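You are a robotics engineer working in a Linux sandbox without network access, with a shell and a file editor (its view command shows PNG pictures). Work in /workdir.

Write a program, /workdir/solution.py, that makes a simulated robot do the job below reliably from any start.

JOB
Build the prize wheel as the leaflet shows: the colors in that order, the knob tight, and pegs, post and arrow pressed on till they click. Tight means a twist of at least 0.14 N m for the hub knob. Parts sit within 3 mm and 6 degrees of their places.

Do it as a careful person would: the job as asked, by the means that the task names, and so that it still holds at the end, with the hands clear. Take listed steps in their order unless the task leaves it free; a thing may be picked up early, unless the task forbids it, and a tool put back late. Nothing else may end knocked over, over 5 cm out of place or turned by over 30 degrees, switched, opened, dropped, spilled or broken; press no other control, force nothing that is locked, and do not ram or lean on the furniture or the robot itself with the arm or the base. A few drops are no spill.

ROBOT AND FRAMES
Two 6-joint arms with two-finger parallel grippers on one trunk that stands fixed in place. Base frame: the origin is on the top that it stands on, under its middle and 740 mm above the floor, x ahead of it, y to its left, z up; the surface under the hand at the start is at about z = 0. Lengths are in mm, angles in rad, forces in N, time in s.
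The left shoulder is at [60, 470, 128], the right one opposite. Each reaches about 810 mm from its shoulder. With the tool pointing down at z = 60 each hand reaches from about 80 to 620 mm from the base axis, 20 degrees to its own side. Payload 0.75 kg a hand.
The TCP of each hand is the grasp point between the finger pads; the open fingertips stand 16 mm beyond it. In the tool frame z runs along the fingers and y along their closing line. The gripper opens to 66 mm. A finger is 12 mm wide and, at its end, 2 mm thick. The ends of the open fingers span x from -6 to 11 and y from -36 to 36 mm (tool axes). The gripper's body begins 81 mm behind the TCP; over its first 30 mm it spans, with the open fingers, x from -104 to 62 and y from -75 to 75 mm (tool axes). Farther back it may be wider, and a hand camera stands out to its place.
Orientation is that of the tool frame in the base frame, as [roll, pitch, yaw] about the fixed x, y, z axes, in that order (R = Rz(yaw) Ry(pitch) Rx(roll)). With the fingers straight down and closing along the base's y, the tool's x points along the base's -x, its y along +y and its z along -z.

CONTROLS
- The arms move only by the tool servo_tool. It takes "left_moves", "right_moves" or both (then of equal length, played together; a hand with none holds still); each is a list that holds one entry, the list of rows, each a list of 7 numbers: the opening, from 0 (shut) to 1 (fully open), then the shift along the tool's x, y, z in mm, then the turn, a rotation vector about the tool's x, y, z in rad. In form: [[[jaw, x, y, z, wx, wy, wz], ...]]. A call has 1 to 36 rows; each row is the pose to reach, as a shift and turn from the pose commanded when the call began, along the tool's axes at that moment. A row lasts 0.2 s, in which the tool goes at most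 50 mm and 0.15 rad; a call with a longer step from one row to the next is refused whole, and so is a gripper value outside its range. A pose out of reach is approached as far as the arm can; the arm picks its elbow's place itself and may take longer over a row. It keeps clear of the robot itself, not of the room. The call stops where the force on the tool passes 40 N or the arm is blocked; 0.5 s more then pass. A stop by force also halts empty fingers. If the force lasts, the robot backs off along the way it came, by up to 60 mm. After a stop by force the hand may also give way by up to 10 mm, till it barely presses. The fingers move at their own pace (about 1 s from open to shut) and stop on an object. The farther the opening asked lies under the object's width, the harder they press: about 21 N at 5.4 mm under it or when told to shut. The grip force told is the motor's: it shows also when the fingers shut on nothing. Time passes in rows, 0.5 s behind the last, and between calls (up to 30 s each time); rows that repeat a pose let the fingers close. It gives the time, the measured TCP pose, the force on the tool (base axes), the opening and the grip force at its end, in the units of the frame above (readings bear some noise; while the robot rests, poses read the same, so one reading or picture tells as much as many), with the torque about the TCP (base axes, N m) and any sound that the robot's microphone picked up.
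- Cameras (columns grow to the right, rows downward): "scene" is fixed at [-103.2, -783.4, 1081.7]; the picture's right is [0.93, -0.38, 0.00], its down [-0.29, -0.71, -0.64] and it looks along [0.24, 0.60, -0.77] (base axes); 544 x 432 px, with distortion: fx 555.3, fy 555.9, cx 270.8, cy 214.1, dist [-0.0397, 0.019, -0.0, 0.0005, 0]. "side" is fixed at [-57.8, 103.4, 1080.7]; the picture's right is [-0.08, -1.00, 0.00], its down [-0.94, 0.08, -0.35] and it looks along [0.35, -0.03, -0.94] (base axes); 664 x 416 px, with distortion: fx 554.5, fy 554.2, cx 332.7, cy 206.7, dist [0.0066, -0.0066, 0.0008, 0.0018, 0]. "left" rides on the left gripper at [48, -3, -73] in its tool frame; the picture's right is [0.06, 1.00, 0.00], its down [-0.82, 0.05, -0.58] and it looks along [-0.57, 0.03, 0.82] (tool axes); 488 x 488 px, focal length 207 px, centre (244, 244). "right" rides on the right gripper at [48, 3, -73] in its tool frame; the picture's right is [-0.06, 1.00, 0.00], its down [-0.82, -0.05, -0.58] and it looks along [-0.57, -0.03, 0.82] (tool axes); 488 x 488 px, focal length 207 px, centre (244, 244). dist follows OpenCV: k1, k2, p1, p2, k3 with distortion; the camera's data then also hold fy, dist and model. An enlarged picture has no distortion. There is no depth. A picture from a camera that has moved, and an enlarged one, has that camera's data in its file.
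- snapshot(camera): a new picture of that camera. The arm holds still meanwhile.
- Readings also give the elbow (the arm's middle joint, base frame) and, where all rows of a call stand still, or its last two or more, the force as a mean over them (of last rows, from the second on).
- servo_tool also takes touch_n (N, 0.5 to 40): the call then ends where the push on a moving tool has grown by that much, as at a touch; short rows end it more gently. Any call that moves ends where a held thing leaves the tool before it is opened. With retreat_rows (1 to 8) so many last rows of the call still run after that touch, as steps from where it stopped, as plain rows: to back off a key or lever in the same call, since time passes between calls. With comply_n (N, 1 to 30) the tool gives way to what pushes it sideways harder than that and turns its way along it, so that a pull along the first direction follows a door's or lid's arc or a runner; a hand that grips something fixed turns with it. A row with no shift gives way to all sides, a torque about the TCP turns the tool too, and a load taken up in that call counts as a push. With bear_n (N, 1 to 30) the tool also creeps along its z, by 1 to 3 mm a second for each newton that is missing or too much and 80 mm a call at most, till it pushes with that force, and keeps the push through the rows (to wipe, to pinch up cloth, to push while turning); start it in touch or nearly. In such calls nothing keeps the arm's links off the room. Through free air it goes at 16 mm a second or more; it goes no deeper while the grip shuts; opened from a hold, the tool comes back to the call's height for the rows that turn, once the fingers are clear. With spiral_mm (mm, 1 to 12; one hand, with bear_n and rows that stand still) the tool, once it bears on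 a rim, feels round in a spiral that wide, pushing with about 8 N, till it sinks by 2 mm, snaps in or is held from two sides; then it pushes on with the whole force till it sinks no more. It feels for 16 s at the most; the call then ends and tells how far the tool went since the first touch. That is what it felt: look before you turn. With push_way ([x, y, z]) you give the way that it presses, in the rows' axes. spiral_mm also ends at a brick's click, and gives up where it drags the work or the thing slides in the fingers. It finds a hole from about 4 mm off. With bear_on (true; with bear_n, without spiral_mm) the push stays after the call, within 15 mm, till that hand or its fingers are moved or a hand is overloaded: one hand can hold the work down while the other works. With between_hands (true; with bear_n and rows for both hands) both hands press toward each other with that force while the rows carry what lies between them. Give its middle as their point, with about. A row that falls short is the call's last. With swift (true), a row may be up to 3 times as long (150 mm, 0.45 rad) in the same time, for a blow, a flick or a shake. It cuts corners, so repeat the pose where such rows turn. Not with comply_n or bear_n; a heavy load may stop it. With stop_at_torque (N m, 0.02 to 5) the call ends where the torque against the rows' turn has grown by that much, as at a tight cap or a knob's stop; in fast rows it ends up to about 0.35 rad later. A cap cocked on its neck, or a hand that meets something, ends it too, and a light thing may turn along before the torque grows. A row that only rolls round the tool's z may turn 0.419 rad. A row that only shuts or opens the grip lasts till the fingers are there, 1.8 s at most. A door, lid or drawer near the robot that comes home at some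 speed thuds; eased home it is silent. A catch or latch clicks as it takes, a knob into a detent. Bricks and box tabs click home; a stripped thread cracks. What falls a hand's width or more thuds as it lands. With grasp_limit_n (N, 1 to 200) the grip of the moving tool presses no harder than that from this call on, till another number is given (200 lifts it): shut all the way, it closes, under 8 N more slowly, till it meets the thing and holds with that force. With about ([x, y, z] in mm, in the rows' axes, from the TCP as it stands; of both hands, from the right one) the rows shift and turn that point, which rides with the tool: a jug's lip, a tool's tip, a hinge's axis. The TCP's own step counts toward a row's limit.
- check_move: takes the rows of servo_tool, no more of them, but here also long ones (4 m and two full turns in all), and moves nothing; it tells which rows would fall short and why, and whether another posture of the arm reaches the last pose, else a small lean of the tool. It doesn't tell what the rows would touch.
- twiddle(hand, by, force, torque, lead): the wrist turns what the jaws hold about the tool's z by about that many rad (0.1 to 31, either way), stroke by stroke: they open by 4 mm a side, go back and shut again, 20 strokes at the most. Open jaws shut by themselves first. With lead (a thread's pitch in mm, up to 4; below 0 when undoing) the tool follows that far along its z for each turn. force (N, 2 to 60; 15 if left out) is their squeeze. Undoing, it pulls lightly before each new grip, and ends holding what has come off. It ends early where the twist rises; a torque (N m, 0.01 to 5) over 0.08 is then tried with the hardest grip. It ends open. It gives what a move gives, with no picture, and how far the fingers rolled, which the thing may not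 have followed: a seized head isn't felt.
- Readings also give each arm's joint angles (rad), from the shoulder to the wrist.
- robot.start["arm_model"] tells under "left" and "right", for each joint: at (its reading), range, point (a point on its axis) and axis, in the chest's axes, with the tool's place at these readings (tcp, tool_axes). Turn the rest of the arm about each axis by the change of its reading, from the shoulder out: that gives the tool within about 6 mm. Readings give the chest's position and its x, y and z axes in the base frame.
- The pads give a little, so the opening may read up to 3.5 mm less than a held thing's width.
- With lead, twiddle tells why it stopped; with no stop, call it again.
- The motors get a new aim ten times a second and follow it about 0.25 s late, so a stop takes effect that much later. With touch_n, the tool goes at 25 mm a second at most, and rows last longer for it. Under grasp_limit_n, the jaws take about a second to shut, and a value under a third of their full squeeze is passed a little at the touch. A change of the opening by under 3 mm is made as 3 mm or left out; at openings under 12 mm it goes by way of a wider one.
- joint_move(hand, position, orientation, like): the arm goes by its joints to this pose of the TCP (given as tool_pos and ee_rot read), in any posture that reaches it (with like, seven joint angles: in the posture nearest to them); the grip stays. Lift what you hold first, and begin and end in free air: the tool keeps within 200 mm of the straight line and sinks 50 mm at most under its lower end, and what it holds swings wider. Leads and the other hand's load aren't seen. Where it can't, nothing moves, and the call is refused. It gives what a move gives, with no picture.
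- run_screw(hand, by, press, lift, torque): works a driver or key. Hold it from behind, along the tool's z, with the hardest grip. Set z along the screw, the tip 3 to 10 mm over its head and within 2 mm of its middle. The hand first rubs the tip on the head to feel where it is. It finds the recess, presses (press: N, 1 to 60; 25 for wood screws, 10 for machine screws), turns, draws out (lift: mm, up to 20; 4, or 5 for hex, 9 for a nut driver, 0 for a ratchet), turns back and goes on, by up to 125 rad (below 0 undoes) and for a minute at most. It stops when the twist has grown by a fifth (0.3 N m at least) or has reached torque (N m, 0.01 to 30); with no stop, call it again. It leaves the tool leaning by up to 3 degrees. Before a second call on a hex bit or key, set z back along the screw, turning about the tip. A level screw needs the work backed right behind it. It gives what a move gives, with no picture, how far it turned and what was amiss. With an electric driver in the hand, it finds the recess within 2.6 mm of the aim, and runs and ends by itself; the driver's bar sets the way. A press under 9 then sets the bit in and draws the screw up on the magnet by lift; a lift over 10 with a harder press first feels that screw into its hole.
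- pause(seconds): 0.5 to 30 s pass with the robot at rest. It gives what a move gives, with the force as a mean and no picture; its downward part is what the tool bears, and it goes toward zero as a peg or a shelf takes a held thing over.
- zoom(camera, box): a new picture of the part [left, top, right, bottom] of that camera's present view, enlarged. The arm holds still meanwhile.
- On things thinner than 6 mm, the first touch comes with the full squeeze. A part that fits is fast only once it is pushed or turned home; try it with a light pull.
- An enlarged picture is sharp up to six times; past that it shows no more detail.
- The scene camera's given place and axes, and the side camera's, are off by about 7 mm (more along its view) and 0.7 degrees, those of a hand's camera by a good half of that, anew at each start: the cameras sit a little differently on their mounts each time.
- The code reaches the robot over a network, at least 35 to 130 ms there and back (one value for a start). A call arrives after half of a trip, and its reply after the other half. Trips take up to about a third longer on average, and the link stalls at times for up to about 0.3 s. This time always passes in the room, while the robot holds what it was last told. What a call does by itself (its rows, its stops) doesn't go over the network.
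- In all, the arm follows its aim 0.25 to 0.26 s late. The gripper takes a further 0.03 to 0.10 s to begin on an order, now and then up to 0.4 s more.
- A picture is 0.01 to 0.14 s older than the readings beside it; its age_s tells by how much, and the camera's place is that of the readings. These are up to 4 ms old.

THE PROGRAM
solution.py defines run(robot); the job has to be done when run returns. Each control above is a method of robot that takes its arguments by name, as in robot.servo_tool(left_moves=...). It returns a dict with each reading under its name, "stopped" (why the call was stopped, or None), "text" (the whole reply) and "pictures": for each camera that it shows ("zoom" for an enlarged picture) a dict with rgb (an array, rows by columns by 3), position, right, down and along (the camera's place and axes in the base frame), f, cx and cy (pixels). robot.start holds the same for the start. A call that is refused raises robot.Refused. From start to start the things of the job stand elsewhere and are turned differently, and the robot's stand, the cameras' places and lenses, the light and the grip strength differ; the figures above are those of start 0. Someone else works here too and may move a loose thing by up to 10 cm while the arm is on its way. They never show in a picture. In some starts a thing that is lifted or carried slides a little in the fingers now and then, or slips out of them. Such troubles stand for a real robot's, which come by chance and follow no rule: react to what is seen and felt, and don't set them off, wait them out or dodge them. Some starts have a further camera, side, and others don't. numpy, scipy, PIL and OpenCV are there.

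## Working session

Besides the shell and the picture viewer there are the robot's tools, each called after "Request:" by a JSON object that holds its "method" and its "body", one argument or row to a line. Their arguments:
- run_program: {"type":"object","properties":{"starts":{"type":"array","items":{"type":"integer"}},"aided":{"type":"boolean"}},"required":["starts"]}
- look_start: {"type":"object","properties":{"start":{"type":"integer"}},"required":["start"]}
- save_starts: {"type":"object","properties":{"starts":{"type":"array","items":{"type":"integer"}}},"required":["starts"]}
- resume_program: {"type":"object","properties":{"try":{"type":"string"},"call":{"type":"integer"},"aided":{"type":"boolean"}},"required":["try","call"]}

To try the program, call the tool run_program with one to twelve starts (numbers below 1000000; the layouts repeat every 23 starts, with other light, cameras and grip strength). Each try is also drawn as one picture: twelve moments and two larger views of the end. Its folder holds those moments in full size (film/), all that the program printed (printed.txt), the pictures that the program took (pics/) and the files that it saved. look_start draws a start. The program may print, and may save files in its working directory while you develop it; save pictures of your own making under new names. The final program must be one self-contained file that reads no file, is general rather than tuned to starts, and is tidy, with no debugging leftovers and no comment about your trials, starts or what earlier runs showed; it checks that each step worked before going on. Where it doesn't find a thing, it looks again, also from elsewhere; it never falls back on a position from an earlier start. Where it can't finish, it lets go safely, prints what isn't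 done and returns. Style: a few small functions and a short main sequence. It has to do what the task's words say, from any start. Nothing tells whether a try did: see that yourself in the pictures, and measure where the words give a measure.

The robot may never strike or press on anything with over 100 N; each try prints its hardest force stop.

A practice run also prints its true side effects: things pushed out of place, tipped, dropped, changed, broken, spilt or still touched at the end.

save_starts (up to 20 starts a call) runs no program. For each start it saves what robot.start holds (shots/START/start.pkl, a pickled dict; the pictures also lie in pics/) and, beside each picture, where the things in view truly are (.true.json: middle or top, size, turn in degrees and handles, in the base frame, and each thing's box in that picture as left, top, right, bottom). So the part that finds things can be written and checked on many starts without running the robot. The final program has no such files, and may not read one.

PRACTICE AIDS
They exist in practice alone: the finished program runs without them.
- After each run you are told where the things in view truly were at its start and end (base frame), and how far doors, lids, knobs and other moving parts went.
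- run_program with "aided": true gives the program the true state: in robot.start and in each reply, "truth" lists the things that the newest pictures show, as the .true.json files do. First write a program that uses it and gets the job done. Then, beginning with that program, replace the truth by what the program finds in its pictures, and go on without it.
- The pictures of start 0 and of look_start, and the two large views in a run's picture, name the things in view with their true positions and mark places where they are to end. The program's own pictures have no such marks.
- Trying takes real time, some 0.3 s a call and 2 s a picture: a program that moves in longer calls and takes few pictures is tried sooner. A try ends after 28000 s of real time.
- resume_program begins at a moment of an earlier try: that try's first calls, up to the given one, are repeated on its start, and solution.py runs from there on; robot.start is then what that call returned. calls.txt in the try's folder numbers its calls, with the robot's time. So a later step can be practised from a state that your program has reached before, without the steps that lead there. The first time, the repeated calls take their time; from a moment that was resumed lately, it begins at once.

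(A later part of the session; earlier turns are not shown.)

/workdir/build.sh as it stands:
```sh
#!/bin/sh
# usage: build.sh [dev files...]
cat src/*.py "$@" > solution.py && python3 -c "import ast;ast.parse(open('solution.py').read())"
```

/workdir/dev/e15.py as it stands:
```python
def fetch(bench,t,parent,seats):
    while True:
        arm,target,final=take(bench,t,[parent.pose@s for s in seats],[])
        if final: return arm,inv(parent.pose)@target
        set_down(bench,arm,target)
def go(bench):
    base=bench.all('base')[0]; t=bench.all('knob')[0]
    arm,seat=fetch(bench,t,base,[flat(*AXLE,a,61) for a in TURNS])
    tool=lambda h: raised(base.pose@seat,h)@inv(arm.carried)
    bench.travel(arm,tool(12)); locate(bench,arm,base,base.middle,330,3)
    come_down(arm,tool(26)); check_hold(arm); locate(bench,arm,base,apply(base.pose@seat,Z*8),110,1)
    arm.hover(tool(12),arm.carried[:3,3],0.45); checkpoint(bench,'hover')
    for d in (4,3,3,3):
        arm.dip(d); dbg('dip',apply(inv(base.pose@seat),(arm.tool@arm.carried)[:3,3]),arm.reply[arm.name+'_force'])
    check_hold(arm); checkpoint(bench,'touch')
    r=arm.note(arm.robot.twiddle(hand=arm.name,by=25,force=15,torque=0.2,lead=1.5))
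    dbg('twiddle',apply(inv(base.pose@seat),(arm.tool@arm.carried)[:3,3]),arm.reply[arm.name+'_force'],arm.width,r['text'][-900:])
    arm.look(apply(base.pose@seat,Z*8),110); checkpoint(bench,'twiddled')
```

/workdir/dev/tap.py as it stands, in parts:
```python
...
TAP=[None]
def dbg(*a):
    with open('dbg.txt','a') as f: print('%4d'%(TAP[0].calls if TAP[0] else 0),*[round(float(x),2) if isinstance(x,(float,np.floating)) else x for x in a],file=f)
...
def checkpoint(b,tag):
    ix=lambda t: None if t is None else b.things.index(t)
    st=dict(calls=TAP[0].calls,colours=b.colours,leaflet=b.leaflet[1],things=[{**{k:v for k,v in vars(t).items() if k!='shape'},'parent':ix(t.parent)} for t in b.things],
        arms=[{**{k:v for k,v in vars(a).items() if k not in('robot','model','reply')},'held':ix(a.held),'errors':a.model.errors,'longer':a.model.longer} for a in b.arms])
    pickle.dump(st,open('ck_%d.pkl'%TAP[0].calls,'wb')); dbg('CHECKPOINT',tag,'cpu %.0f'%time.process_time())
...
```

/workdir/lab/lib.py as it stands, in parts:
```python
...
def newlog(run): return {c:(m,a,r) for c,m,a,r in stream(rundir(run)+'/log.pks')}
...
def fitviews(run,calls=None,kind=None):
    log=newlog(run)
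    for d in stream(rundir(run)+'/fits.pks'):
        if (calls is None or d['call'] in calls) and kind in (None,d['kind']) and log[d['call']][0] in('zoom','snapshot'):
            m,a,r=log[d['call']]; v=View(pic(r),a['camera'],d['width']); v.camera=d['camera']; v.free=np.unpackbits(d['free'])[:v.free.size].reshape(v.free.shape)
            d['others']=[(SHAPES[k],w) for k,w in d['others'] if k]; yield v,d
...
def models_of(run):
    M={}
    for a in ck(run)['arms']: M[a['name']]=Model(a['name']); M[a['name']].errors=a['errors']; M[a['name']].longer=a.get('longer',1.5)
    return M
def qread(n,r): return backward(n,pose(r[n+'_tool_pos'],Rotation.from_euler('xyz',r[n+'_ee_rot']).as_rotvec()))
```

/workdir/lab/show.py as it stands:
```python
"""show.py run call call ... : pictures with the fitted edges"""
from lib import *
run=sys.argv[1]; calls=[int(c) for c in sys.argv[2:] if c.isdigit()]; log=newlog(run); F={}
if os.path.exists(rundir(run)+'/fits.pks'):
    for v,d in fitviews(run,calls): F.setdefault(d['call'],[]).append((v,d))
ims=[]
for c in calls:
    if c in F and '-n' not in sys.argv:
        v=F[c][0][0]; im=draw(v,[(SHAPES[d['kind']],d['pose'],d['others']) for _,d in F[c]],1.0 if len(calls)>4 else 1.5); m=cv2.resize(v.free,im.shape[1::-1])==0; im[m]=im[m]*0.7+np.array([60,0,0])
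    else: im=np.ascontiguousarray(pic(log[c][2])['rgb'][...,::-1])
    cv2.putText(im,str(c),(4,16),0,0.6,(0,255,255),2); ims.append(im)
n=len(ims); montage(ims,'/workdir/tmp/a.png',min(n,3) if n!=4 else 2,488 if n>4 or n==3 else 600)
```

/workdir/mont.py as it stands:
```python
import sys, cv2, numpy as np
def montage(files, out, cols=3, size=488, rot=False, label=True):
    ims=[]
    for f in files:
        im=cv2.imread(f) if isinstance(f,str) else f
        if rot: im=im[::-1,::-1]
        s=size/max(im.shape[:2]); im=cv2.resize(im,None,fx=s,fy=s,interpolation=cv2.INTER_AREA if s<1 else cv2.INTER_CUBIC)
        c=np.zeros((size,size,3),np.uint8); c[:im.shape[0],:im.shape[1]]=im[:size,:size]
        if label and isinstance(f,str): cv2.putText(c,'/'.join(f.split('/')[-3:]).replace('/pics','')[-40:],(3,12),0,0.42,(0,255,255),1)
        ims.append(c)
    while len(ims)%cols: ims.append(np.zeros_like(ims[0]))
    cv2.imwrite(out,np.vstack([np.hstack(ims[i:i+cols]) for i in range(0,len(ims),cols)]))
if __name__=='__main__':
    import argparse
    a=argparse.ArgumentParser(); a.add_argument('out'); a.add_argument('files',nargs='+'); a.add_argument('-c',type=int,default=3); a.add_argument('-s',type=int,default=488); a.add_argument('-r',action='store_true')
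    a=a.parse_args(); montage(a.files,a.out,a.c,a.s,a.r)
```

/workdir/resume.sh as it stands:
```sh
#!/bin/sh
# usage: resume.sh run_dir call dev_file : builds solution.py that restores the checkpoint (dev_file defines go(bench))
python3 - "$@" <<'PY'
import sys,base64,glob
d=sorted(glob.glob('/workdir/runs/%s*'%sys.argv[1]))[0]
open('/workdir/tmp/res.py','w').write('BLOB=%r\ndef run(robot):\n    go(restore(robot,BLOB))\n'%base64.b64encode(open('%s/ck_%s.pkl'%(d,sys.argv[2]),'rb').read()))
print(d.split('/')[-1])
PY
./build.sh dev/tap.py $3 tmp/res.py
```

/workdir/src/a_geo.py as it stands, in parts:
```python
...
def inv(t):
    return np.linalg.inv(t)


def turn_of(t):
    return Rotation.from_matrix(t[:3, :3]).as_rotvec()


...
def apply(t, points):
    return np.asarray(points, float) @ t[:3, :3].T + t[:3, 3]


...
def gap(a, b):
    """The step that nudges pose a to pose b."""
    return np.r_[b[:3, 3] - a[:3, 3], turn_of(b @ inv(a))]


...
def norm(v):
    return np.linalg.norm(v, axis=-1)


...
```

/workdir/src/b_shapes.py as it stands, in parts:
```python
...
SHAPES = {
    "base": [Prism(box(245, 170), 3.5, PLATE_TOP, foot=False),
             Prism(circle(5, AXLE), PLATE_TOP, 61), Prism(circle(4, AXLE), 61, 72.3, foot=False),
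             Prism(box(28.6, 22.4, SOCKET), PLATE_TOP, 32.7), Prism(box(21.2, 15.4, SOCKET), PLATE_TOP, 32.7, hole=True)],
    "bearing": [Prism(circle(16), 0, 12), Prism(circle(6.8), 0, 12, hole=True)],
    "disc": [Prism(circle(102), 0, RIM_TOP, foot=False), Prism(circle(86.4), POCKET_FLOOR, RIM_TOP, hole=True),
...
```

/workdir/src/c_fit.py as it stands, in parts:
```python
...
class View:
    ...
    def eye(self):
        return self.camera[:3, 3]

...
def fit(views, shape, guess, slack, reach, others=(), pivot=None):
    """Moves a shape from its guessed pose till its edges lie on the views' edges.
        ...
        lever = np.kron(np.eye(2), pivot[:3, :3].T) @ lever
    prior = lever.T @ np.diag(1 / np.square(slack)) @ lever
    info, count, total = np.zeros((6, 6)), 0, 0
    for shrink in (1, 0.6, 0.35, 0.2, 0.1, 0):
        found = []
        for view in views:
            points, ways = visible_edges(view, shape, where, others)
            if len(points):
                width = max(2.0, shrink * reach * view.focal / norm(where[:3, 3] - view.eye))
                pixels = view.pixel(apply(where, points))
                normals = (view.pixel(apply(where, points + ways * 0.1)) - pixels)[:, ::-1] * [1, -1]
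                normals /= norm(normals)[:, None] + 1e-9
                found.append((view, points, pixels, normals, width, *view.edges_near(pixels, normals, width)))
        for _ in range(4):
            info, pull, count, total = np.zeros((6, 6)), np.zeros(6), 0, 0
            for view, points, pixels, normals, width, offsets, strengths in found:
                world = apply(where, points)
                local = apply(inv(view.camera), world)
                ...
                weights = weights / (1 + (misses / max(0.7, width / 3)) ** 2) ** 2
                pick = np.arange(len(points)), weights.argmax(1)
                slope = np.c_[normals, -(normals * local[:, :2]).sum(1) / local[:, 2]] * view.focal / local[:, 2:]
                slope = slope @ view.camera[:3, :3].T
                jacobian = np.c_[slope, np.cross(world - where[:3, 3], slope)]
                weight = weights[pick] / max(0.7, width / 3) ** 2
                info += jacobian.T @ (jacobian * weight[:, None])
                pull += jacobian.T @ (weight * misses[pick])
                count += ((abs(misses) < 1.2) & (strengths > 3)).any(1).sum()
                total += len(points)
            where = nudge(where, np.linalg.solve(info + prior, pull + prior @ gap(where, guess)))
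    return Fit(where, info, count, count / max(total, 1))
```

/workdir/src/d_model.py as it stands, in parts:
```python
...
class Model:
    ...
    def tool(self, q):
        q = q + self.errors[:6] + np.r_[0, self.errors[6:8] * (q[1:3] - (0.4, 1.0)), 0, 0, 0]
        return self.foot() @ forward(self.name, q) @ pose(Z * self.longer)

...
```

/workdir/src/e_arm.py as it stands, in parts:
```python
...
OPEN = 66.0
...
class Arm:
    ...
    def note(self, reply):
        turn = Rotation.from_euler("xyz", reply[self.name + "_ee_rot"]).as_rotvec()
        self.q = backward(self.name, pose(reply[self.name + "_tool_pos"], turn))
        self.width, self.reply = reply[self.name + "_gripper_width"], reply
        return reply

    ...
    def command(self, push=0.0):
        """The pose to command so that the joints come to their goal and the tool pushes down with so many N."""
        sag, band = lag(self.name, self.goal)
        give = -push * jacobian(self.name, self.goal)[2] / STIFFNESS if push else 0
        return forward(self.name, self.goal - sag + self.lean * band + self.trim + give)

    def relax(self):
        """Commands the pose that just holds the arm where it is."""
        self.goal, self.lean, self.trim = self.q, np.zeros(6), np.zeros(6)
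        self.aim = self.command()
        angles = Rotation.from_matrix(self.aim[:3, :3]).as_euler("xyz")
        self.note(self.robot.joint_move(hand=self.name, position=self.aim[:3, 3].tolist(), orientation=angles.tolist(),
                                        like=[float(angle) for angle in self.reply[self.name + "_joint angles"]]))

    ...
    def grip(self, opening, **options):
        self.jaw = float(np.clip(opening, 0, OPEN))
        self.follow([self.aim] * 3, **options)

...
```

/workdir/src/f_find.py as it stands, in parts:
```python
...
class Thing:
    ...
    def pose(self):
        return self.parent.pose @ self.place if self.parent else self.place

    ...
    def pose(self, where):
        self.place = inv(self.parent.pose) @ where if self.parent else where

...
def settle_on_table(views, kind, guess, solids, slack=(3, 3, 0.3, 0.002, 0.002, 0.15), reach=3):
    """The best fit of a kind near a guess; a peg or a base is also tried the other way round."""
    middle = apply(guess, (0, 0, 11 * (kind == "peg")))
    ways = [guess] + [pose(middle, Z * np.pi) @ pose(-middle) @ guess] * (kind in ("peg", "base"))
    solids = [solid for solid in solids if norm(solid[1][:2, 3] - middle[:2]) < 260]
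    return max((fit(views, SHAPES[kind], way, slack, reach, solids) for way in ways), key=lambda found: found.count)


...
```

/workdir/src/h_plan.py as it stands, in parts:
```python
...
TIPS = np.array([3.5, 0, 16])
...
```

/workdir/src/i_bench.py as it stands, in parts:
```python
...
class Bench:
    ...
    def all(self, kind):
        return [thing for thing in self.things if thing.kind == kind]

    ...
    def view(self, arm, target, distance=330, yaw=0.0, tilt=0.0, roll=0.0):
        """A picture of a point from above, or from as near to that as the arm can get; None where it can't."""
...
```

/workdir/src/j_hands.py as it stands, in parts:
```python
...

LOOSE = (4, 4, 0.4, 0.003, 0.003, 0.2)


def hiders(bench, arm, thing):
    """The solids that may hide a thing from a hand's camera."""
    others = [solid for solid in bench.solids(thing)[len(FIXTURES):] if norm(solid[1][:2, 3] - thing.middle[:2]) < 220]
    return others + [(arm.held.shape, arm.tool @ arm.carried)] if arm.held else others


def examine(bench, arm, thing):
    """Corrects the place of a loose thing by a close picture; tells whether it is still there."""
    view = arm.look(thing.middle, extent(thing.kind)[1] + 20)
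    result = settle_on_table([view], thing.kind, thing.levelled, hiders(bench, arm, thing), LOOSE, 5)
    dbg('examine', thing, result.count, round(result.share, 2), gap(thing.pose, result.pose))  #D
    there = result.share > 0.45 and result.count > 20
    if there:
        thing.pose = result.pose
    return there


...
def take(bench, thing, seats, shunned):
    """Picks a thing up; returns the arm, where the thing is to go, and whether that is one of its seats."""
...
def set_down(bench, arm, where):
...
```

```bash
cd /workdir && cat runs/017_start0/dbg.txt | cut -c1-200; cd lab && python3 show.py 017 159 162 166 169
```

```text
 157 plan knob left 19 0.4 0.0
 159 examine knob 77 0.41 [-0.36  0.44  0.38 -0.    0.   -0.11]
 161 found again knob [123.31 288.54   0.  ] [122.93 288.93  10.59] 1.0
 161 plan knob left 19 0.4 0.0
 163 examine knob 73 0.38 [ 0.3  -0.14  0.01  0.   -0.   -0.12]
 165 found again knob [122.93 288.93   0.  ] [123.03 288.77  10.59] 1.0
 165 plan knob left 19 0.4 0.0
 167 examine knob 79 0.42 [ 0.08  0.25  0.14  0.   -0.   -0.09]
 169 found again knob [123.03 288.77   0.  ] [123.08 289.38  10.59] 1.0
 169 plan knob left 19 0.4 0.0
 171 examine knob 77 0.4 [ 0.16 -0.31  0.11  0.    0.   -0.02]
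 173 found again knob [123.08 289.38   0.  ] [123.07 288.9   10.59] 1.0
 173 plan knob left 19 0.4 0.0
 175 examine knob 80 0.41 [ 0.06 -0.07  0.11 -0.    0.   -0.05]
 177 found again knob [123.07 288.9    0.  ] [123.   289.02  10.59] 1.0
 177 plan knob left 19 0.4 0.0
 179 examine knob 81 0.42 [-0.2  -0.26 -0.17 -0.    0.   -0.08]
 181 found again knob [123.   289.02   0.  ] [123.13 288.99  10.59] 1.0Traceback (most recent call last):
  File "/workdir/lab/show.py", line 10, in <module>
    else: im=np.ascontiguousarray(pic(log[c][2])['rgb'][...,::-1])
                                  ~~~^^^^^^^^^^^
  File "/workdir/lab/lib.py", line 39, in pic
    def pic(r): return r['pictures'].get('zoom') or list(r['pictures'].values())[0]
                                                    ~~~~~~~~~~~~~~~~~~~~~~~~~~~~^^^
IndexError: list index out of range
```

View /workdir/tmp/a.png

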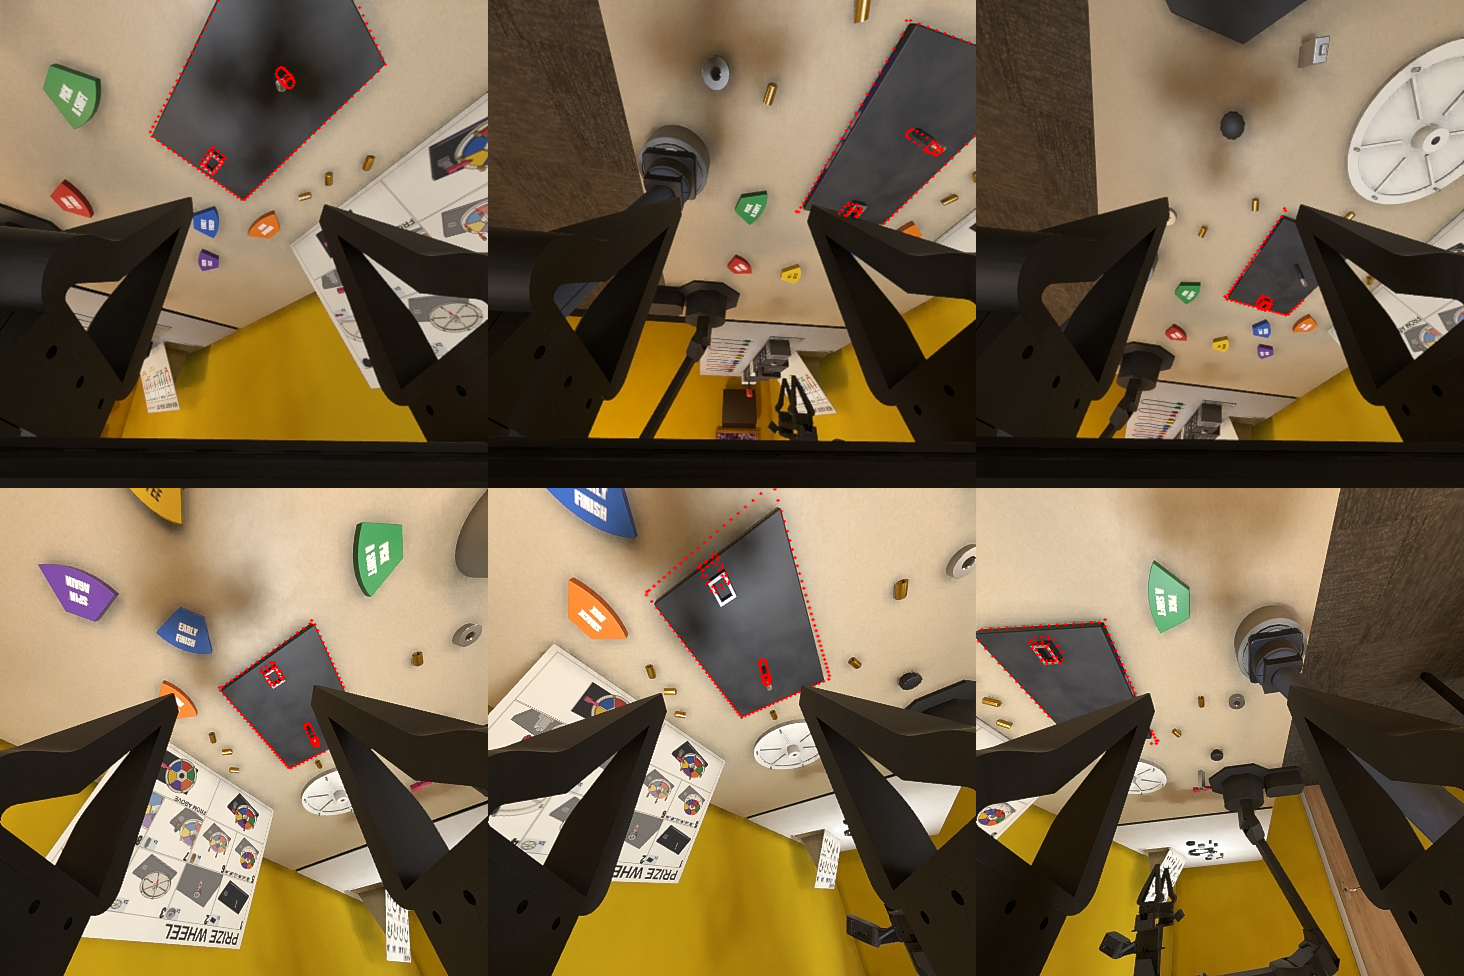

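```bash
cd /workdir/lab && python3 show.py 017 159 163 && cp ../tmp/a.png ../tmp/b.png && python3 show.py 017 159 163 -n && python3 -c "
import cv2,numpy as np
a=cv2.imread('../tmp/a.png');b=cv2.imread('../tmp/b.png');a=np.clip(255*(a/255.)**0.5,0,255).astype('uint8');cv2.imwrite('../tmp/a.png',np.hstack([a[:,:a.shape[1]//2],b[:,:b.shape[1]//2]]))"
```

```text
(no output)
```

View /workdir/tmp/a.png

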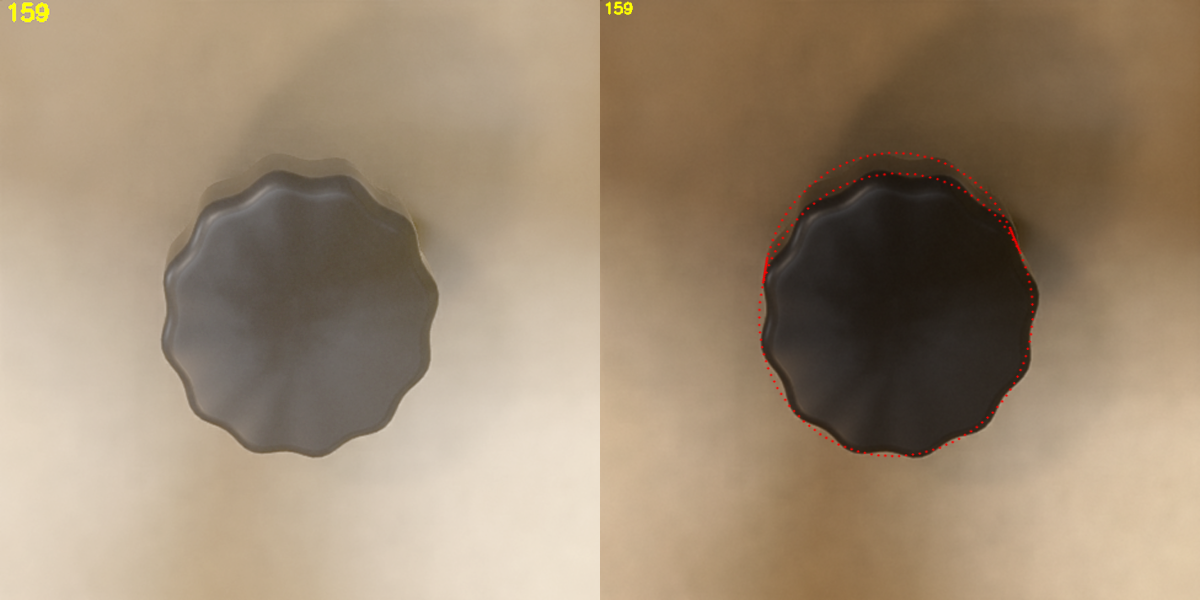

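```bash
cd /workdir && cat > sub.py <<'E'
def sub(path, old, new):
    s=open(path).read(); assert s.count(old)==1,(path,old,s.count(old)); open(path,'w').write(s.replace(old,new))
def cut(path, start, end, new):
    s=open(path).read(); a=s.index(start); b=s.index(end,a+1) if end else len(s); open(path,'w').write(s[:a]+new+s[b:])
E
python3 - <<'E'
from sub import *
sub('src/c_fit.py','''                width = max(2.0, shrink * reach * view.focal / norm(where[:3, 3] - view.eye))
''','''                scale = view.focal / np.median(norm(apply(where, points) - view.eye))
                width = max(2.0, max(shrink * reach, 0.7) * scale)
''')
sub('src/c_fit.py','''count += ((abs(misses) < 1.2) & (strengths > 3))''','''count += ((abs(misses) < 0.6 * width) & (strengths > 3))''')
sub('src/j_hands.py','''    result = settle_on_table([view], thing.kind, thing.levelled, hiders(bench, arm, thing), LOOSE, 5)''','''    slack = (4, 4, 0.4, 0.003, 0.003, 0.001 if thing.kind in ("knob", "bearing") else 0.2)
    result = settle_on_table([view], thing.kind, thing.levelled, hiders(bench, arm, thing), slack, 5)''')
sub('src/j_hands.py','''LOOSE = (4, 4, 0.4, 0.003, 0.003, 0.2)


''','')
E
cat > lab/refit.py <<'E'
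"""refit.py run [kind]: repeats logged single-view fits with the present code"""
from lib import *
for v,d in fitviews(sys.argv[1],None,(sys.argv[2:] or [None])[0]):
    r=fit([v],SHAPES[d['kind']],d['guess'],d['slack'],d['reach'],d['others'],d['pivot'])
    print(d['call'],d['kind'],r.count,'%.2f'%r.share,gap(d['pose'],r.pose).round(2))
E
cd lab; python3 refit.py 014_start0;  python3 refit.py 014_start5;  python3 refit.py 017; cd ..;  ./resume.sh 014_start0 157 dev/e15.py
```

```text
96 bearing 228 0.96 [ 0.03 -0.04 -0.32  0.    0.   -0.08]
99 bearing 266 0.97 [ 0.28 -0.16 -0.81  0.    0.   -0.11]
106 bearing 218 0.98 [ 0.06 -0.02 -0.1   0.   -0.    0.  ]
108 base 163 0.99 [-0.  0.  0.  0.  0.  0.]
110 bearing 218 0.99 [ 0.01 -0.02 -0.04  0.   -0.   -0.01]
111 base 90 0.95 [-0.  0.  0. -0. -0. -0.]
127 disc 395 0.66 [ 0.02 -0.04 -0.04 -0.   -0.   -0.  ]
130 disc 269 0.60 [-0.   -0.01 -0.01 -0.   -0.    0.  ]
134 disc 226 0.56 [ 0.01  0.03  0.04 -0.    0.   -0.  ]
136 base 0 0.00 [ 0.  0.  0.  0. -0. -0.]
138 disc 217 0.54 [ 0.    0.    0.01 -0.    0.   -0.  ]
139 base 0 0.00 [ 0.  0.  0.  0. -0. -0.]
60 bearing 211 0.84 [-0.03 -0.05  0.15 -0.    0.   -0.09]
63 bearing 224 0.80 [-0.01 -0.03  0.12  0.   -0.    0.01]
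67 bearing 211 0.84 [-0.   -0.12  0.28 -0.   -0.   -0.1 ]
69 bearing 210 0.84 [-0.07 -0.05  0.17 -0.    0.   -0.08]
72 bearing 228 0.80 [ 0.01  0.05  0.01  0.   -0.   -0.  ]
159 knob 132 0.69 [ 0.07  0.11  0.1   0.   -0.    0.03]
163 knob 130 0.67 [-0.01 -0.   -0.01 -0.    0.    0.04]
167 knob 129 0.67 [ 0.03 -0.14 -0.24 -0.    0.    0.07]
171 knob 136 0.71 [ 0.02 -0.02 -0.04 -0.   -0.    0.  ]
175 knob 128 0.66 [ 0.02  0.07 -0.08  0.   -0.   -0.02]
179 knob 129 0.68 [ 0.03  0.1   0.23  0.   -0.   -0.  ]
014_start0
```

Request:
{"method": "resume_program", "body": {
  "try": "014_start0",
  "call": 157,
  "aided": true
}}

```text
start 0: the program ran to its end; ended at 439 s after 37 calls; force stops 0; side effects: none; picture: runs/018_start0/film.png
truly, at the start (base frame, mm): wheel base middle [324.0, 51.0, 37.0], turned -95.0 degrees; thrust bearing middle [53.0, 115.0, 6.0], turned -16.0 degrees; prize wheel disc middle [381.0, 354.0, 15.0], turned -94.0 degrees; red wedge middle [137.0, -272.0, 7.0], turned 130.0 degrees; blue wedge middle [369.0, -173.0, 7.0], turned 117.0 degrees; yellow wedge middle [282.0, -290.0, 7.0], turned 101.0 degrees; purple wedge middle [434.0, -289.0, 7.0], turned -62.0 degrees; orange wedge middle [476.0, -113.0, 7.0], turned -95.0 degrees; green wedge middle [130.0, -76.0, 7.0], turned 77.0 degrees; wheel peg middle [195.0, 186.0, 7.0], turned 112.0 degrees; wheel peg middle [123.0, 103.0, 7.0], turned 83.0 degrees; wheel peg middle [486.0, -13.0, 7.0], turned 56.0 degrees; wheel peg middle [366.0, 213.0, 7.0], turned 80.0 degrees; wheel peg middle [520.0, 87.0, 7.0], turned -51.0 degrees; wheel peg middle [491.0, 35.0, 7.0], turned 142.0 degrees; hub knob middle [117.0, 287.0, 11.0], turned -166.0 degrees
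truly, at the end (base frame, mm): wheel base middle [324.0, 51.0, 37.0], turned -95.0 degrees; prize wheel disc middle [328.0, 88.0, 45.0], turned -152.0 degrees; red wedge middle [137.0, -272.0, 7.0], turned 130.0 degrees; blue wedge middle [369.0, -173.0, 7.0], turned 117.0 degrees; yellow wedge middle [282.0, -290.0, 7.0], turned 101.0 degrees; purple wedge middle [434.0, -289.0, 7.0], turned -62.0 degrees; orange wedge middle [476.0, -113.0, 7.0], turned -95.0 degrees; green wedge middle [130.0, -76.0, 7.0], turned 77.0 degrees; wheel peg middle [195.0, 186.0, 7.0], turned 112.0 degrees; wheel peg middle [123.0, 103.0, 7.0], turned 83.0 degrees; wheel peg middle [486.0, -13.0, 7.0], turned 56.0 degrees; wheel peg middle [366.0, 213.0, 7.0], turned 80.0 degrees; wheel peg middle [520.0, 87.0, 7.0], turned -51.0 degrees; wheel peg middle [491.0, 35.0, 7.0], turned 142.0 degrees; hub knob middle [328.0, 88.0, 79.0], turned 70.0 degrees; pointer post middle [176.0, 380.0, 31.0], turned -66.0 degrees
```

```bash
cd /workdir && cat runs/018_start0/dbg.txt | cut -c1-1200
```

```text
 157 plan knob left 19 0.4 0.0
 159 examine knob 139 0.73 [0.08 0.34 0.22 0.   0.   0.  ]
 162 examine knob 155 0.74 [ 0.15  0.09 -0.12 -0.    0.   -0.  ]
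 167 hover 4 3.64 [-0.08  0.52  0.02]
 168 sink [ 0.75 -0.28 -0.14]
 169 grip 33.3 21.3
 171 hold knob 118 0.76 [-1.22  0.54  1.12 -0.02 -0.01 -0.01] 33.3
 173 locate base 52 0.9 [-0.2  -0.13  0.3   0.   -0.   -0.  ] [-0.24 -0.2   0.3 ]
 175 hold knob 125 0.8 [ 0.24 -0.16 -0.3  -0.01  0.    0.01] 33.3
 176 locate base 6 0.86 [-0.34  0.55  0.01 -0.   -0.    0.01] [-0.67  0.65 -0.03]
 187 hover 9 2.43 [-0.17  1.15  0.02]
 187 CHECKPOINT hover cpu 2
 188 dip [ 0.2   1.42 11.11] [-7.3, 9.8, -0.6]
 189 dip [0.19 0.76 8.6 ] [-2.9, 5.8, 0.7]
 190 dip [-0.02  0.93  7.18] [-7.6, 9.9, 2.2]
 191 dip [-0.02  0.93  7.08] [-1.6, 1.8, 10.5]
 192 hold knob 126 0.8 [-0.52  0.03  0.11 -0.01 -0.02 -0.  ] 33.3
 192 CHECKPOINT touch cpu 2
 193 TEXT twiddle stopped: the force on the tool changed by as much as was asked; the commanded pose is now the measured one / fingers rolled: 2.635 / strokes: 3
 193 twiddle [-0.9   0.68 38.9 ] [-6.5, 9.0, -5.1] 66.0 clock: 439.1
left_tool_pos: [332.0, 90.3, 120.5]
left_ee_rot: [3.138, 0.119, -0.855]
left_force: [-6.5, 9.0, -5.1]
left_moment: [-0.29, -0.08, 0.09]
left_gripper_width: 66.0
left_grip_force: 0.0
left_joint angles: [0.942, 0.49, 0.0, 1.234, 0.014, 1.536, -3.056]
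left_elbow: [174.1, 313.1, 365.0]
right_tool_pos: [285.9, -437.3, 237.4]
right_ee_rot: [-3.079, -0.035, 3.135]
right_force: [0.0, 1.0, -0.2]
right_moment: [-0.01, -0.05, 0.0]
right_gripper_width: 66.0
right_grip_force: 0.1
right_joint angles: [0.192, -0.401, 0.0, 1.943, -0.054, 1.649, 0.194]
right_elbow: [-2.1, -482.0, 427.0]
chest position: [-0.0, -0.1, 128.0]
chest axes: [[1.0, 0.0, 0.0], [0.0, 1.0, 0.0], [0.0, 0.0, 1.0]]
stopped: the force on the tool changed by as much as was asked; the commanded pose is now the measured one
fingers rolled: 2.635
strokes: 3
 194 CHECKPOINT twiddled cpu 2
```

```bash
cd /workdir/lab && cat > tr2.py <<'E'
from lib import *
run,n,a,b=sys.argv[1],sys.argv[2],int(sys.argv[3]),int(sys.argv[4]); log=newlog(run); M=models_of(run); q0=None
for c in range(a,b+1):
    m,arg,r=log[c]
    if n+'_force' in r:
        q=qread(n,r); q0=q if q0 is None else q0; row=np.array(arg[n+'_moves'][0][-1]) if n+'_moves' in arg else np.zeros(7)
        print(c,m[:5],apply(M[n].tool(q),TIPS).round(1),((q-q0)*1000).round(1),(row[4:]*1000).round(1),r[n+'_force'],r[n+'_moment'][2],r[n+'_gripper_width'])
E
python3 tr2.py 018 left 177 193; python3 show.py 018 173 176 192 194
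```

```text
177 servo [332.6  93.   82.6] [0. 0. 0. 0. 0. 0.] [10.6 -3.9 -4.7] [0.1, -2.2, 4.7] -0.04 33.3
178 servo [333.7  91.7  82.1] [ -0.   -0.4   2.1   0.5 -10.7   0.1] [ -1.2 -27.5   3. ] [7.8, -10.6, 2.3] 0.0 33.3
179 servo [333.2  91.9  82.1] [ 0.3  0.7  0.4 -1.6 -6.2  2.7] [-0.5  8.   0. ] [3.1, -4.9, -1.1] 0.04 33.3
180 servo [333.2  92.1  82.1] [ 0.5  0.2  1.3 -1.6 -6.5  3. ] [-0.2  2.5 -0. ] [5.2, -7.8, 0.2] 0.01 33.3
181 servo [333.5  92.9  82.1] [ 1.5 -1.1  3.4 -0.7 -7.3  1.8] [-0.1  1.9  0. ] [6.1, -9.3, 0.3] 0.02 33.3
182 servo [333.1  93.4  81.6] [ 2.1 -0.6  4.5 -1.8 -5.9  2.6] [ 4.   0.2 -0.8] [8.0, -11.0, 0.6] -0.01 33.3
183 servo [332.8  93.3  81.7] [ 1.5 -1.1  4.8 -1.9 -5.8  2. ] [ 2.6 -5.  -0.5] [-0.4, 1.2, -3.1] -0.01 33.3
184 servo [332.8  93.3  81.9] [ 1.5 -1.2  4.4 -1.9 -5.2  2. ] [ 1.3 -1.9 -0.3] [0.1, 0.7, -4.1] 0.02 33.3
185 servo [331.8  92.4  82. ] [ 1.  -1.4  4.4 -7.1 -5.5 -0.4] [ 1.3 -2.  -0.3] [3.5, -4.7, 1.2] -0.03 33.3
186 servo [333.1  91.5  81.9] [  1.8  -2.1   5.9  -6.6 -14.3   1.5] [-7.2 -2.3  1.6] [7.8, -11.5, 2.5] -0.02 33.3
187 servo [332.6  93.9  82. ] [ 1.6 -2.   5.4 -1.1 -3.4 -0.1] [-2.4  7.2  0.4] [1.8, -2.3, -2.2] -0.01 33.3
188 servo [332.4  94.1  78.6] [ 1.6  3.6  8.1 -1.4 -6.8  0.1] [-0.  26.3 -1. ] [-7.3, 9.8, -0.6] -0.01 33.3
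189 servo [332.6  93.5  76.1] [ 1.4  9.6  7.  -1.6 -9.7  0. ] [-0.4  6.4 -0.1] [-2.9, 5.8, 0.7] -0.04 33.3
190 servo [332.4  93.6  74.7] [ 0.8 13.3  5.9 -0.8 -8.2 -0.8] [-0.4  6.4 -0.1] [-7.6, 9.9, 2.2] 0.0 33.3
191 servo [332.4  93.6  74.6] [ 0.8 13.4  6.1 -0.8 -8.5 -0.8] [-0.4  6.4 -0.1] [-1.6, 1.8, 10.5] 0.05 33.3
193 twidd [338.3  86.2 105.9] [  -4.4   41.4 -145.8    9.5  169.9 3113.8] [0. 0. 0.] [-6.5, 9.0, -5.1] 0.09 66.0
```

View /workdir/tmp/a.png

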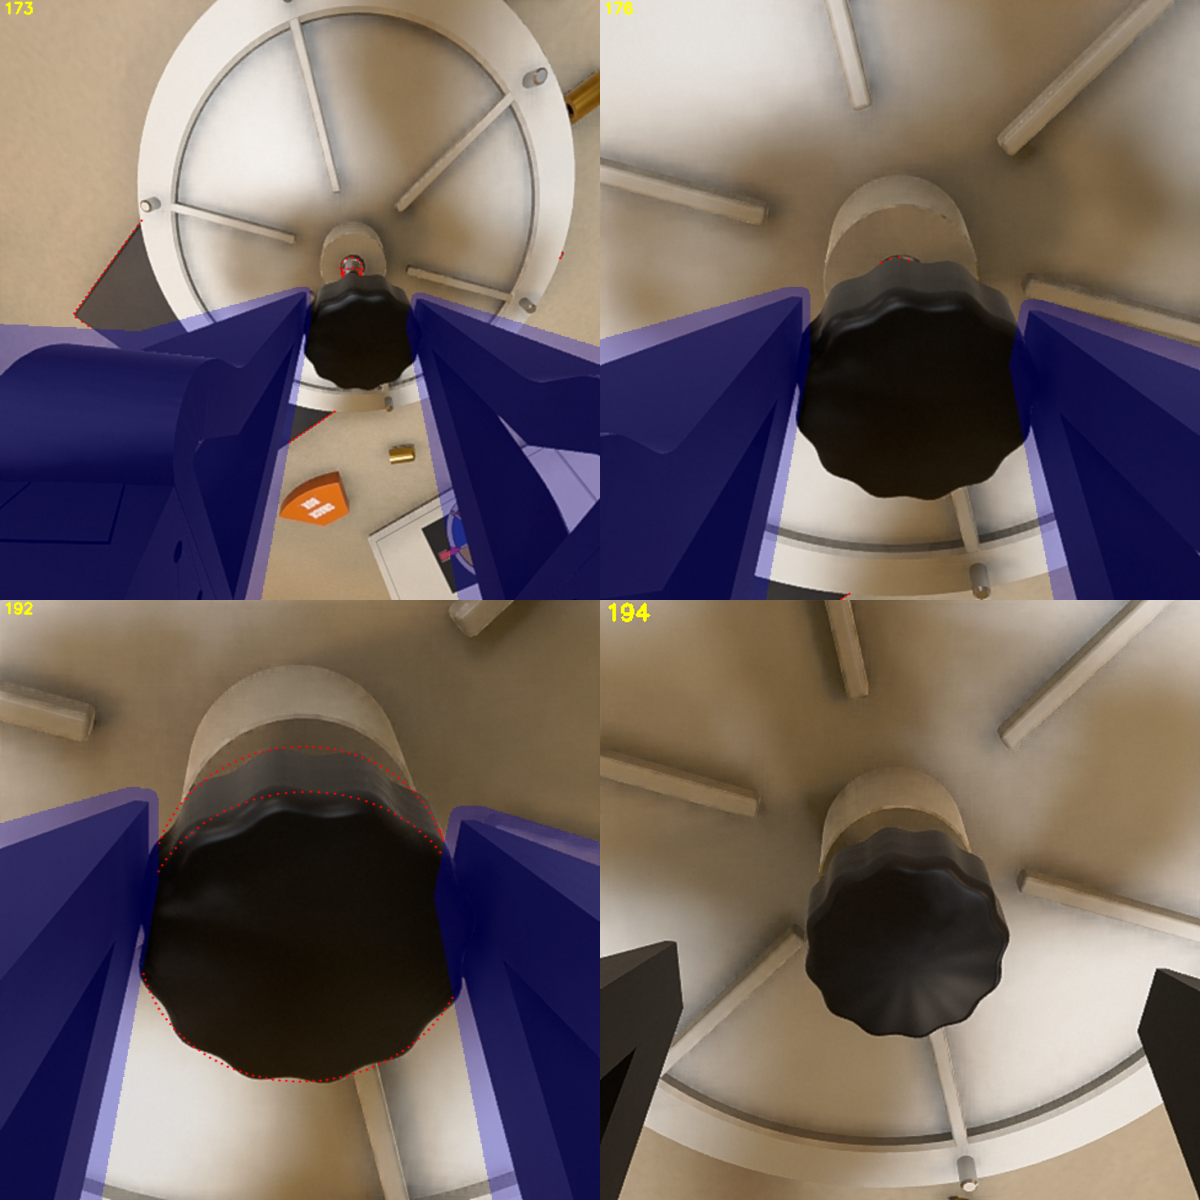

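```bash
cd /workdir && cat > dev/e16.py <<'E'
def truth(arm,names,*a):
    r=arm.robot.snapshot(camera=arm.name); T=r['truth']; T=T['things'] if isinstance(T,dict) else T
    return [(t['name'].split()[-1],t['centre'],t['yaw'],t['tilt']) for t in T if any(n in t['name'] for n in names)]
def go(bench):
    arm=bench.arms[0]; base=bench.all('base')[0]; e6=np.eye(6)[5]
    def roll(to,pace,**o):
        start=arm.goal; n=int(abs(to-start[5])/pace)+1; aims=[]
        for k in range(n):
            arm.goal=start+e6*(to-start[5])*(k+1)/n; aims.append(arm.command())
        rows=[[arm.jaw/OPEN,*s[:3,3].tolist(),*(np.array([0,0,(to-start[5])*(k+1)/n])).tolist()] for k,s in enumerate(inv(arm.aim)@aims)]
        arm.aim=aims[-1]
        r=arm.note(arm.robot.servo_tool(left_moves=[rows+rows[-1:]*2],**o))
        dbg('roll %.2f'%to,'lag %.0f'%((arm.goal[5]-arm.q[5])*1000),apply(arm.tool,TIPS),r['left_force'],r['left_moment'],arm.width)
        return r['stopped']
    dbg(truth(arm,['knob','base','disc']))
    if roll(2.8,0.3,stop_at_torque=0.15): return
    dbg(truth(arm,['knob','base','disc']))
    for k in range(6):
        arm.grip(42); roll(0,0.4); roll(-2.8,0.4); arm.grip(0,grasp_limit_n=10)
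        for to in (0,2.8):
            s=roll(to,0.25,stop_at_torque=0.15)
            dbg(truth(arm,['knob','base','disc']))
            if s: return
E
./resume.sh 018_start0 192 dev/e16.py
```

```text
018_start0
```

Request:
{"method": "resume_program", "body": {
  "try": "018_start0",
  "call": 192,
  "aided": true
}}

```text
start 0: the program ran to its end; ended at 499 s after 51 calls; force stops 0; side effects: pw knob is still touched; picture: runs/019_start0/film.png
truly, at the start (base frame, mm): wheel base middle [324.0, 51.0, 37.0], turned -95.0 degrees; thrust bearing middle [53.0, 115.0, 6.0], turned -16.0 degrees; prize wheel disc middle [381.0, 354.0, 15.0], turned -94.0 degrees; red wedge middle [137.0, -272.0, 7.0], turned 130.0 degrees; blue wedge middle [369.0, -173.0, 7.0], turned 117.0 degrees; yellow wedge middle [282.0, -290.0, 7.0], turned 101.0 degrees; purple wedge middle [434.0, -289.0, 7.0], turned -62.0 degrees; orange wedge middle [476.0, -113.0, 7.0], turned -95.0 degrees; green wedge middle [130.0, -76.0, 7.0], turned 77.0 degrees; wheel peg middle [195.0, 186.0, 7.0], turned 112.0 degrees; wheel peg middle [123.0, 103.0, 7.0], turned 83.0 degrees; wheel peg middle [486.0, -13.0, 7.0], turned 56.0 degrees; wheel peg middle [366.0, 213.0, 7.0], turned 80.0 degrees; wheel peg middle [520.0, 87.0, 7.0], turned -51.0 degrees; wheel peg middle [491.0, 35.0, 7.0], turned 142.0 degrees; hub knob middle [117.0, 287.0, 11.0], turned -166.0 degrees
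truly, at the end (base frame, mm): wheel base middle [323.0, 53.0, 37.0], turned -95.0 degrees; prize wheel disc middle [326.0, 90.0, 45.0], turned -152.0 degrees; red wedge middle [137.0, -272.0, 7.0], turned 130.0 degrees; blue wedge middle [369.0, -173.0, 7.0], turned 117.0 degrees; yellow wedge middle [282.0, -290.0, 7.0], turned 101.0 degrees; purple wedge middle [434.0, -289.0, 7.0], turned -62.0 degrees; orange wedge middle [476.0, -113.0, 7.0], turned -95.0 degrees; green wedge middle [130.0, -76.0, 7.0], turned 77.0 degrees; wheel peg middle [195.0, 186.0, 7.0], turned 112.0 degrees; wheel peg middle [123.0, 103.0, 7.0], turned 83.0 degrees; wheel peg middle [486.0, -13.0, 7.0], turned 56.0 degrees; wheel peg middle [366.0, 213.0, 7.0], turned 80.0 degrees; wheel peg middle [520.0, 87.0, 7.0], turned -51.0 degrees; wheel peg middle [491.0, 35.0, 7.0], turned 142.0 degrees; hub knob middle [326.0, 90.0, 72.0], turned -55.0 degrees; pointer post middle [176.0, 380.0, 31.0], turned -66.0 degrees
```

```bash
cd /workdir && cat runs/019_start0/dbg.txt | cut -c1-300
```

```text
 193 [('base', [324.0, 51.0, 37.0], -95.0, 0), ('disc', [328.0, 88.0, 45.0], -152.0, 0), ('knob', [328.0, 88.0, 80.0], -141.0, 0)]
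 194 roll 2.80 lag 12 [338.56  87.76  72.66] [-1.3, 2.4, 5.8] [0.02, -0.17, 0.04] 33.3
 195 [('base', [324.0, 51.0, 37.0], -95.0, 0), ('disc', [328.0, 88.0, 45.0], -152.0, 0), ('knob', [328.0, 88.0, 79.0], 56.0, 0)]
 197 roll 0.00 lag -6 [332.04  93.75  69.69] [-4.5, 7.0, 0.7] [-0.26, -0.16, -0.02] 42.3
 198 roll -2.80 lag -2 [334.65  87.42  68.22] [3.7, -6.1, 4.4] [0.23, 0.24, -0.01] 42.3
 200 roll 0.00 lag 6 [333.54  92.12  67.9 ] [0.7, -1.6, 0.6] [-0.17, -0.17, 0.08] 32.4
 201 [('base', [324.0, 51.0, 37.0], -95.0, 0), ('disc', [328.0, 89.0, 45.0], -152.0, 0), ('knob', [328.0, 88.0, 78.0], -98.0, 0)]
 202 roll 2.80 lag 5 [336.69  89.19  66.71] [2.0, -4.0, 3.2] [0.25, 0.09, 0.03] 32.4
 203 [('base', [324.0, 51.0, 37.0], -95.0, 0), ('disc', [328.0, 89.0, 45.0], -152.0, 0), ('knob', [328.0, 88.0, 78.0], 102.0, 0)]
 205 roll 0.00 lag -5 [331.    94.41  66.68] [1.5, -0.9, 2.1] [-0.03, 0.15, 0.0] 42.3
 206 roll -2.80 lag -5 [334.77  88.41  65.56] [-1.5, 1.0, 1.1] [-0.29, -0.14, -0.01] 42.3
 208 roll 0.00 lag 7 [332.55  92.57  64.09] [0.6, 0.2, 0.4] [-0.27, -0.21, 0.08] 31.5
 209 [('base', [324.0, 51.0, 37.0], -95.0, 0), ('disc', [328.0, 89.0, 45.0], -152.0, 0), ('knob', [328.0, 88.0, 77.0], -61.0, 0)]
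 210 roll 2.80 lag 7 [336.95  89.02  62.98] [1.7, -2.9, 0.0] [0.13, -0.13, 0.04] 31.5
 211 [('base', [324.0, 51.0, 37.0], -95.0, 0), ('disc', [328.0, 89.0, 45.0], -152.0, 0), ('knob', [328.0, 88.0, 77.0], 139.0, 0)]
 213 roll 0.00 lag -4 [331.04  95.59  63.26] [1.5, -1.2, -0.6] [-0.11, 0.07, -0.02] 42.3
 214 roll -2.80 lag -5 [334.15  89.3   62.78] [2.3, -3.2, 1.2] [0.22, 0.08, -0.07] 42.3
 216 roll 0.00 lag 8 [332.44  93.01  62.49] [-0.5, -0.2, -0.5] [-0.24, -0.4, 0.1] 31.2
 217 [('base', [323.0, 52.0, 37.0], -95.0, 0), ('disc', [327.0, 90.0, 45.0], -152.0, 0), ('knob', [327.0, 89.0, 76.0], -20.0, 0)]
 218 roll 2.80 lag 10 [334.92  90.87  60.99] [-1.9, 1.9, -0.9] [0.09, -0.13, 0.05] 31.2
 219 [('base', [323.0, 52.0, 37.0], -95.0, 0), ('disc', [327.0, 90.0, 45.0], -152.0, 0), ('knob', [327.0, 89.0, 76.0], -177.0, 0)]
 221 roll 0.00 lag -4 [330.01  95.76  61.56] [-2.4, 1.6, -2.0] [-0.01, -0.04, -0.06] 42.0
 222 roll -2.80 lag -6 [332.87  89.17  61.85] [-4.5, 5.9, -1.7] [0.05, 0.04, -0.04] 42.0
 224 roll 0.00 lag 10 [331.51  94.41  61.77] [5.0, -8.2, 2.4] [0.24, 0.16, 0.11] 30.6
 225 [('base', [323.0, 52.0, 37.0], -95.0, 0), ('disc', [327.0, 90.0, 45.0], -152.0, 0), ('knob', [327.0, 89.0, 75.0], 22.0, 0)]
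 226 roll 2.80 lag 4 [335.96  89.88  60.62] [2.3, -2.1, -0.2] [0.39, -0.05, 0.02] 30.6
 227 [('base', [323.0, 52.0, 37.0], -95.0, 0), ('disc', [327.0, 90.0, 45.0], -152.0, 0), ('knob', [327.0, 89.0, 75.0], -139.0, 0)]
 229 roll 0.00 lag -10 [330.47  95.2   61.46] [-4.1, 4.5, -2.3] [-0.17, -0.29, -0.07] 41.4
 230 roll -2.80 lag -1 [333.61  89.44  61.16] [-4.2, 5.1, -2.7] [-0.18, -0.17, -0.05] 41.4
 232 roll 0.00 lag 9 [330.97  94.63  60.67] [3.2, -6.4, 0.2] [0.27, 0.13, 0.07] 31.5
 233 [('base', [323.0, 52.0, 37.0], -95.0, 0), ('disc', [326.0, 90.0, 45.0], -152.0, 0), ('knob', [326.0, 90.0, 74.0], 62.0, 0)]
 234 roll 2.80 lag 4 [335.51  90.64  59.69] [-1.1, -0.1, 0.0] [0.19, -0.17, 0.02] 31.5
 235 [('base', [323.0, 52.0, 37.0], -95.0, 0), ('disc', [326.0, 90.0, 45.0], -152.0, 0), ('knob', [326.0, 90.0, 73.0], -99.0, 0)]
 237 roll 0.00 lag -2 [330.16  96.04  61.06] [-3.4, 7.3, -2.8] [-0.1, -0.03, -0.03] 42.6
 238 roll -2.80 lag -4 [333.15  89.58  61.13] [-4.8, 7.4, -4.1] [-0.15, -0.13, -0.02] 42.6
 240 roll 0.00 lag 7 [331.19  94.32  60.37] [-0.9, 0.8, 0.1] [-0.09, -0.26, 0.05] 31.5
 241 [('base', [323.0, 53.0, 37.0], -95.0, 0), ('disc', [326.0, 90.0, 45.0], -152.0, 0), ('knob', [326.0, 90.0, 73.0], 103.0, 0)]
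 242 roll 2.80 lag 2 [335.4   90.95  58.87] [5.8, -7.7, 0.4] [0.41, 0.04, 0.02] 31.2
 243 [('base', [323.0, 53.0, 37.0], -95.0, 0), ('disc', [326.0, 90.0, 45.0], -152.0, 0), ('knob', [326.0, 90.0, 72.0], -55.0, 0)]
```

```bash
cd /workdir && cat >> dev/tap.py <<'E'
def truth(arm,names):
    r=arm.robot.snapshot(camera=arm.name); T=r['truth']; T=T['things'] if isinstance(T,dict) else T
    return [(t['name'],t['centre'],t['yaw'],t['tilt']) for t in T if any(n in t['name'] for n in names)]
def fetch(bench,t,parent,seats):
    while True:
        arm,target,final=take(bench,t,[parent.pose@s for s in seats],[])
        if final: return arm,inv(parent.pose)@target
        set_down(bench,arm,target)
E
cat > dev/e17.py <<'E'
def go(bench):
    arm=bench.arms[0]; base=bench.all('base')[0]; e6=np.eye(6)[5]; arm.note(arm.robot.start); TAP[0].calls=242; arm.jaw=42; arm.relax()
    def roll(to,pace,push=0,**o):
        start=arm.goal; n=int(abs(to-start[5])/pace)+1; aims=[]
        for k in range(n):
            arm.goal=start+e6*(to-start[5])*(k+1)/n; aims.append(arm.command(push))
        base_=inv(arm.aim)
        rows=[[arm.jaw/OPEN,*s[:3,3].tolist(),*turn_of(s).tolist()] for k,s in enumerate(base_@aims)]
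        arm.aim=aims[-1]
        r=arm.note(arm.robot.servo_tool(left_moves=[rows+rows[-1:]*2],**o))
        dbg('roll %.2f'%to,'lag %.0f'%((arm.goal[5]-arm.q[5])*1000),apply(arm.tool,TIPS),r['left_force'],r['left_moment'],arm.width)
        return r['stopped']
    arm.grip(42); roll(0,0.4); roll(-2.8,0.4); arm.grip(0,grasp_limit_n=8)
    for to in (0,2.8):
        if roll(to,0.25,stop_at_torque=0.12): break
    dbg(truth(arm,['knob','base','disc'])); arm.grip(0) if 0 else None; arm.relax(); arm.grip(42); roll(0,0.4); arm.grip(0,grasp_limit_n=200); checkpoint(bench,'seated')
    for k in range(1,25):
        if roll(k*0.02,0.25,10): break
        if k%4==0: dbg(truth(arm,['knob','base','disc']))
E
./resume.sh 018_start0 192 dev/e17.py
```

```text
018_start0
```

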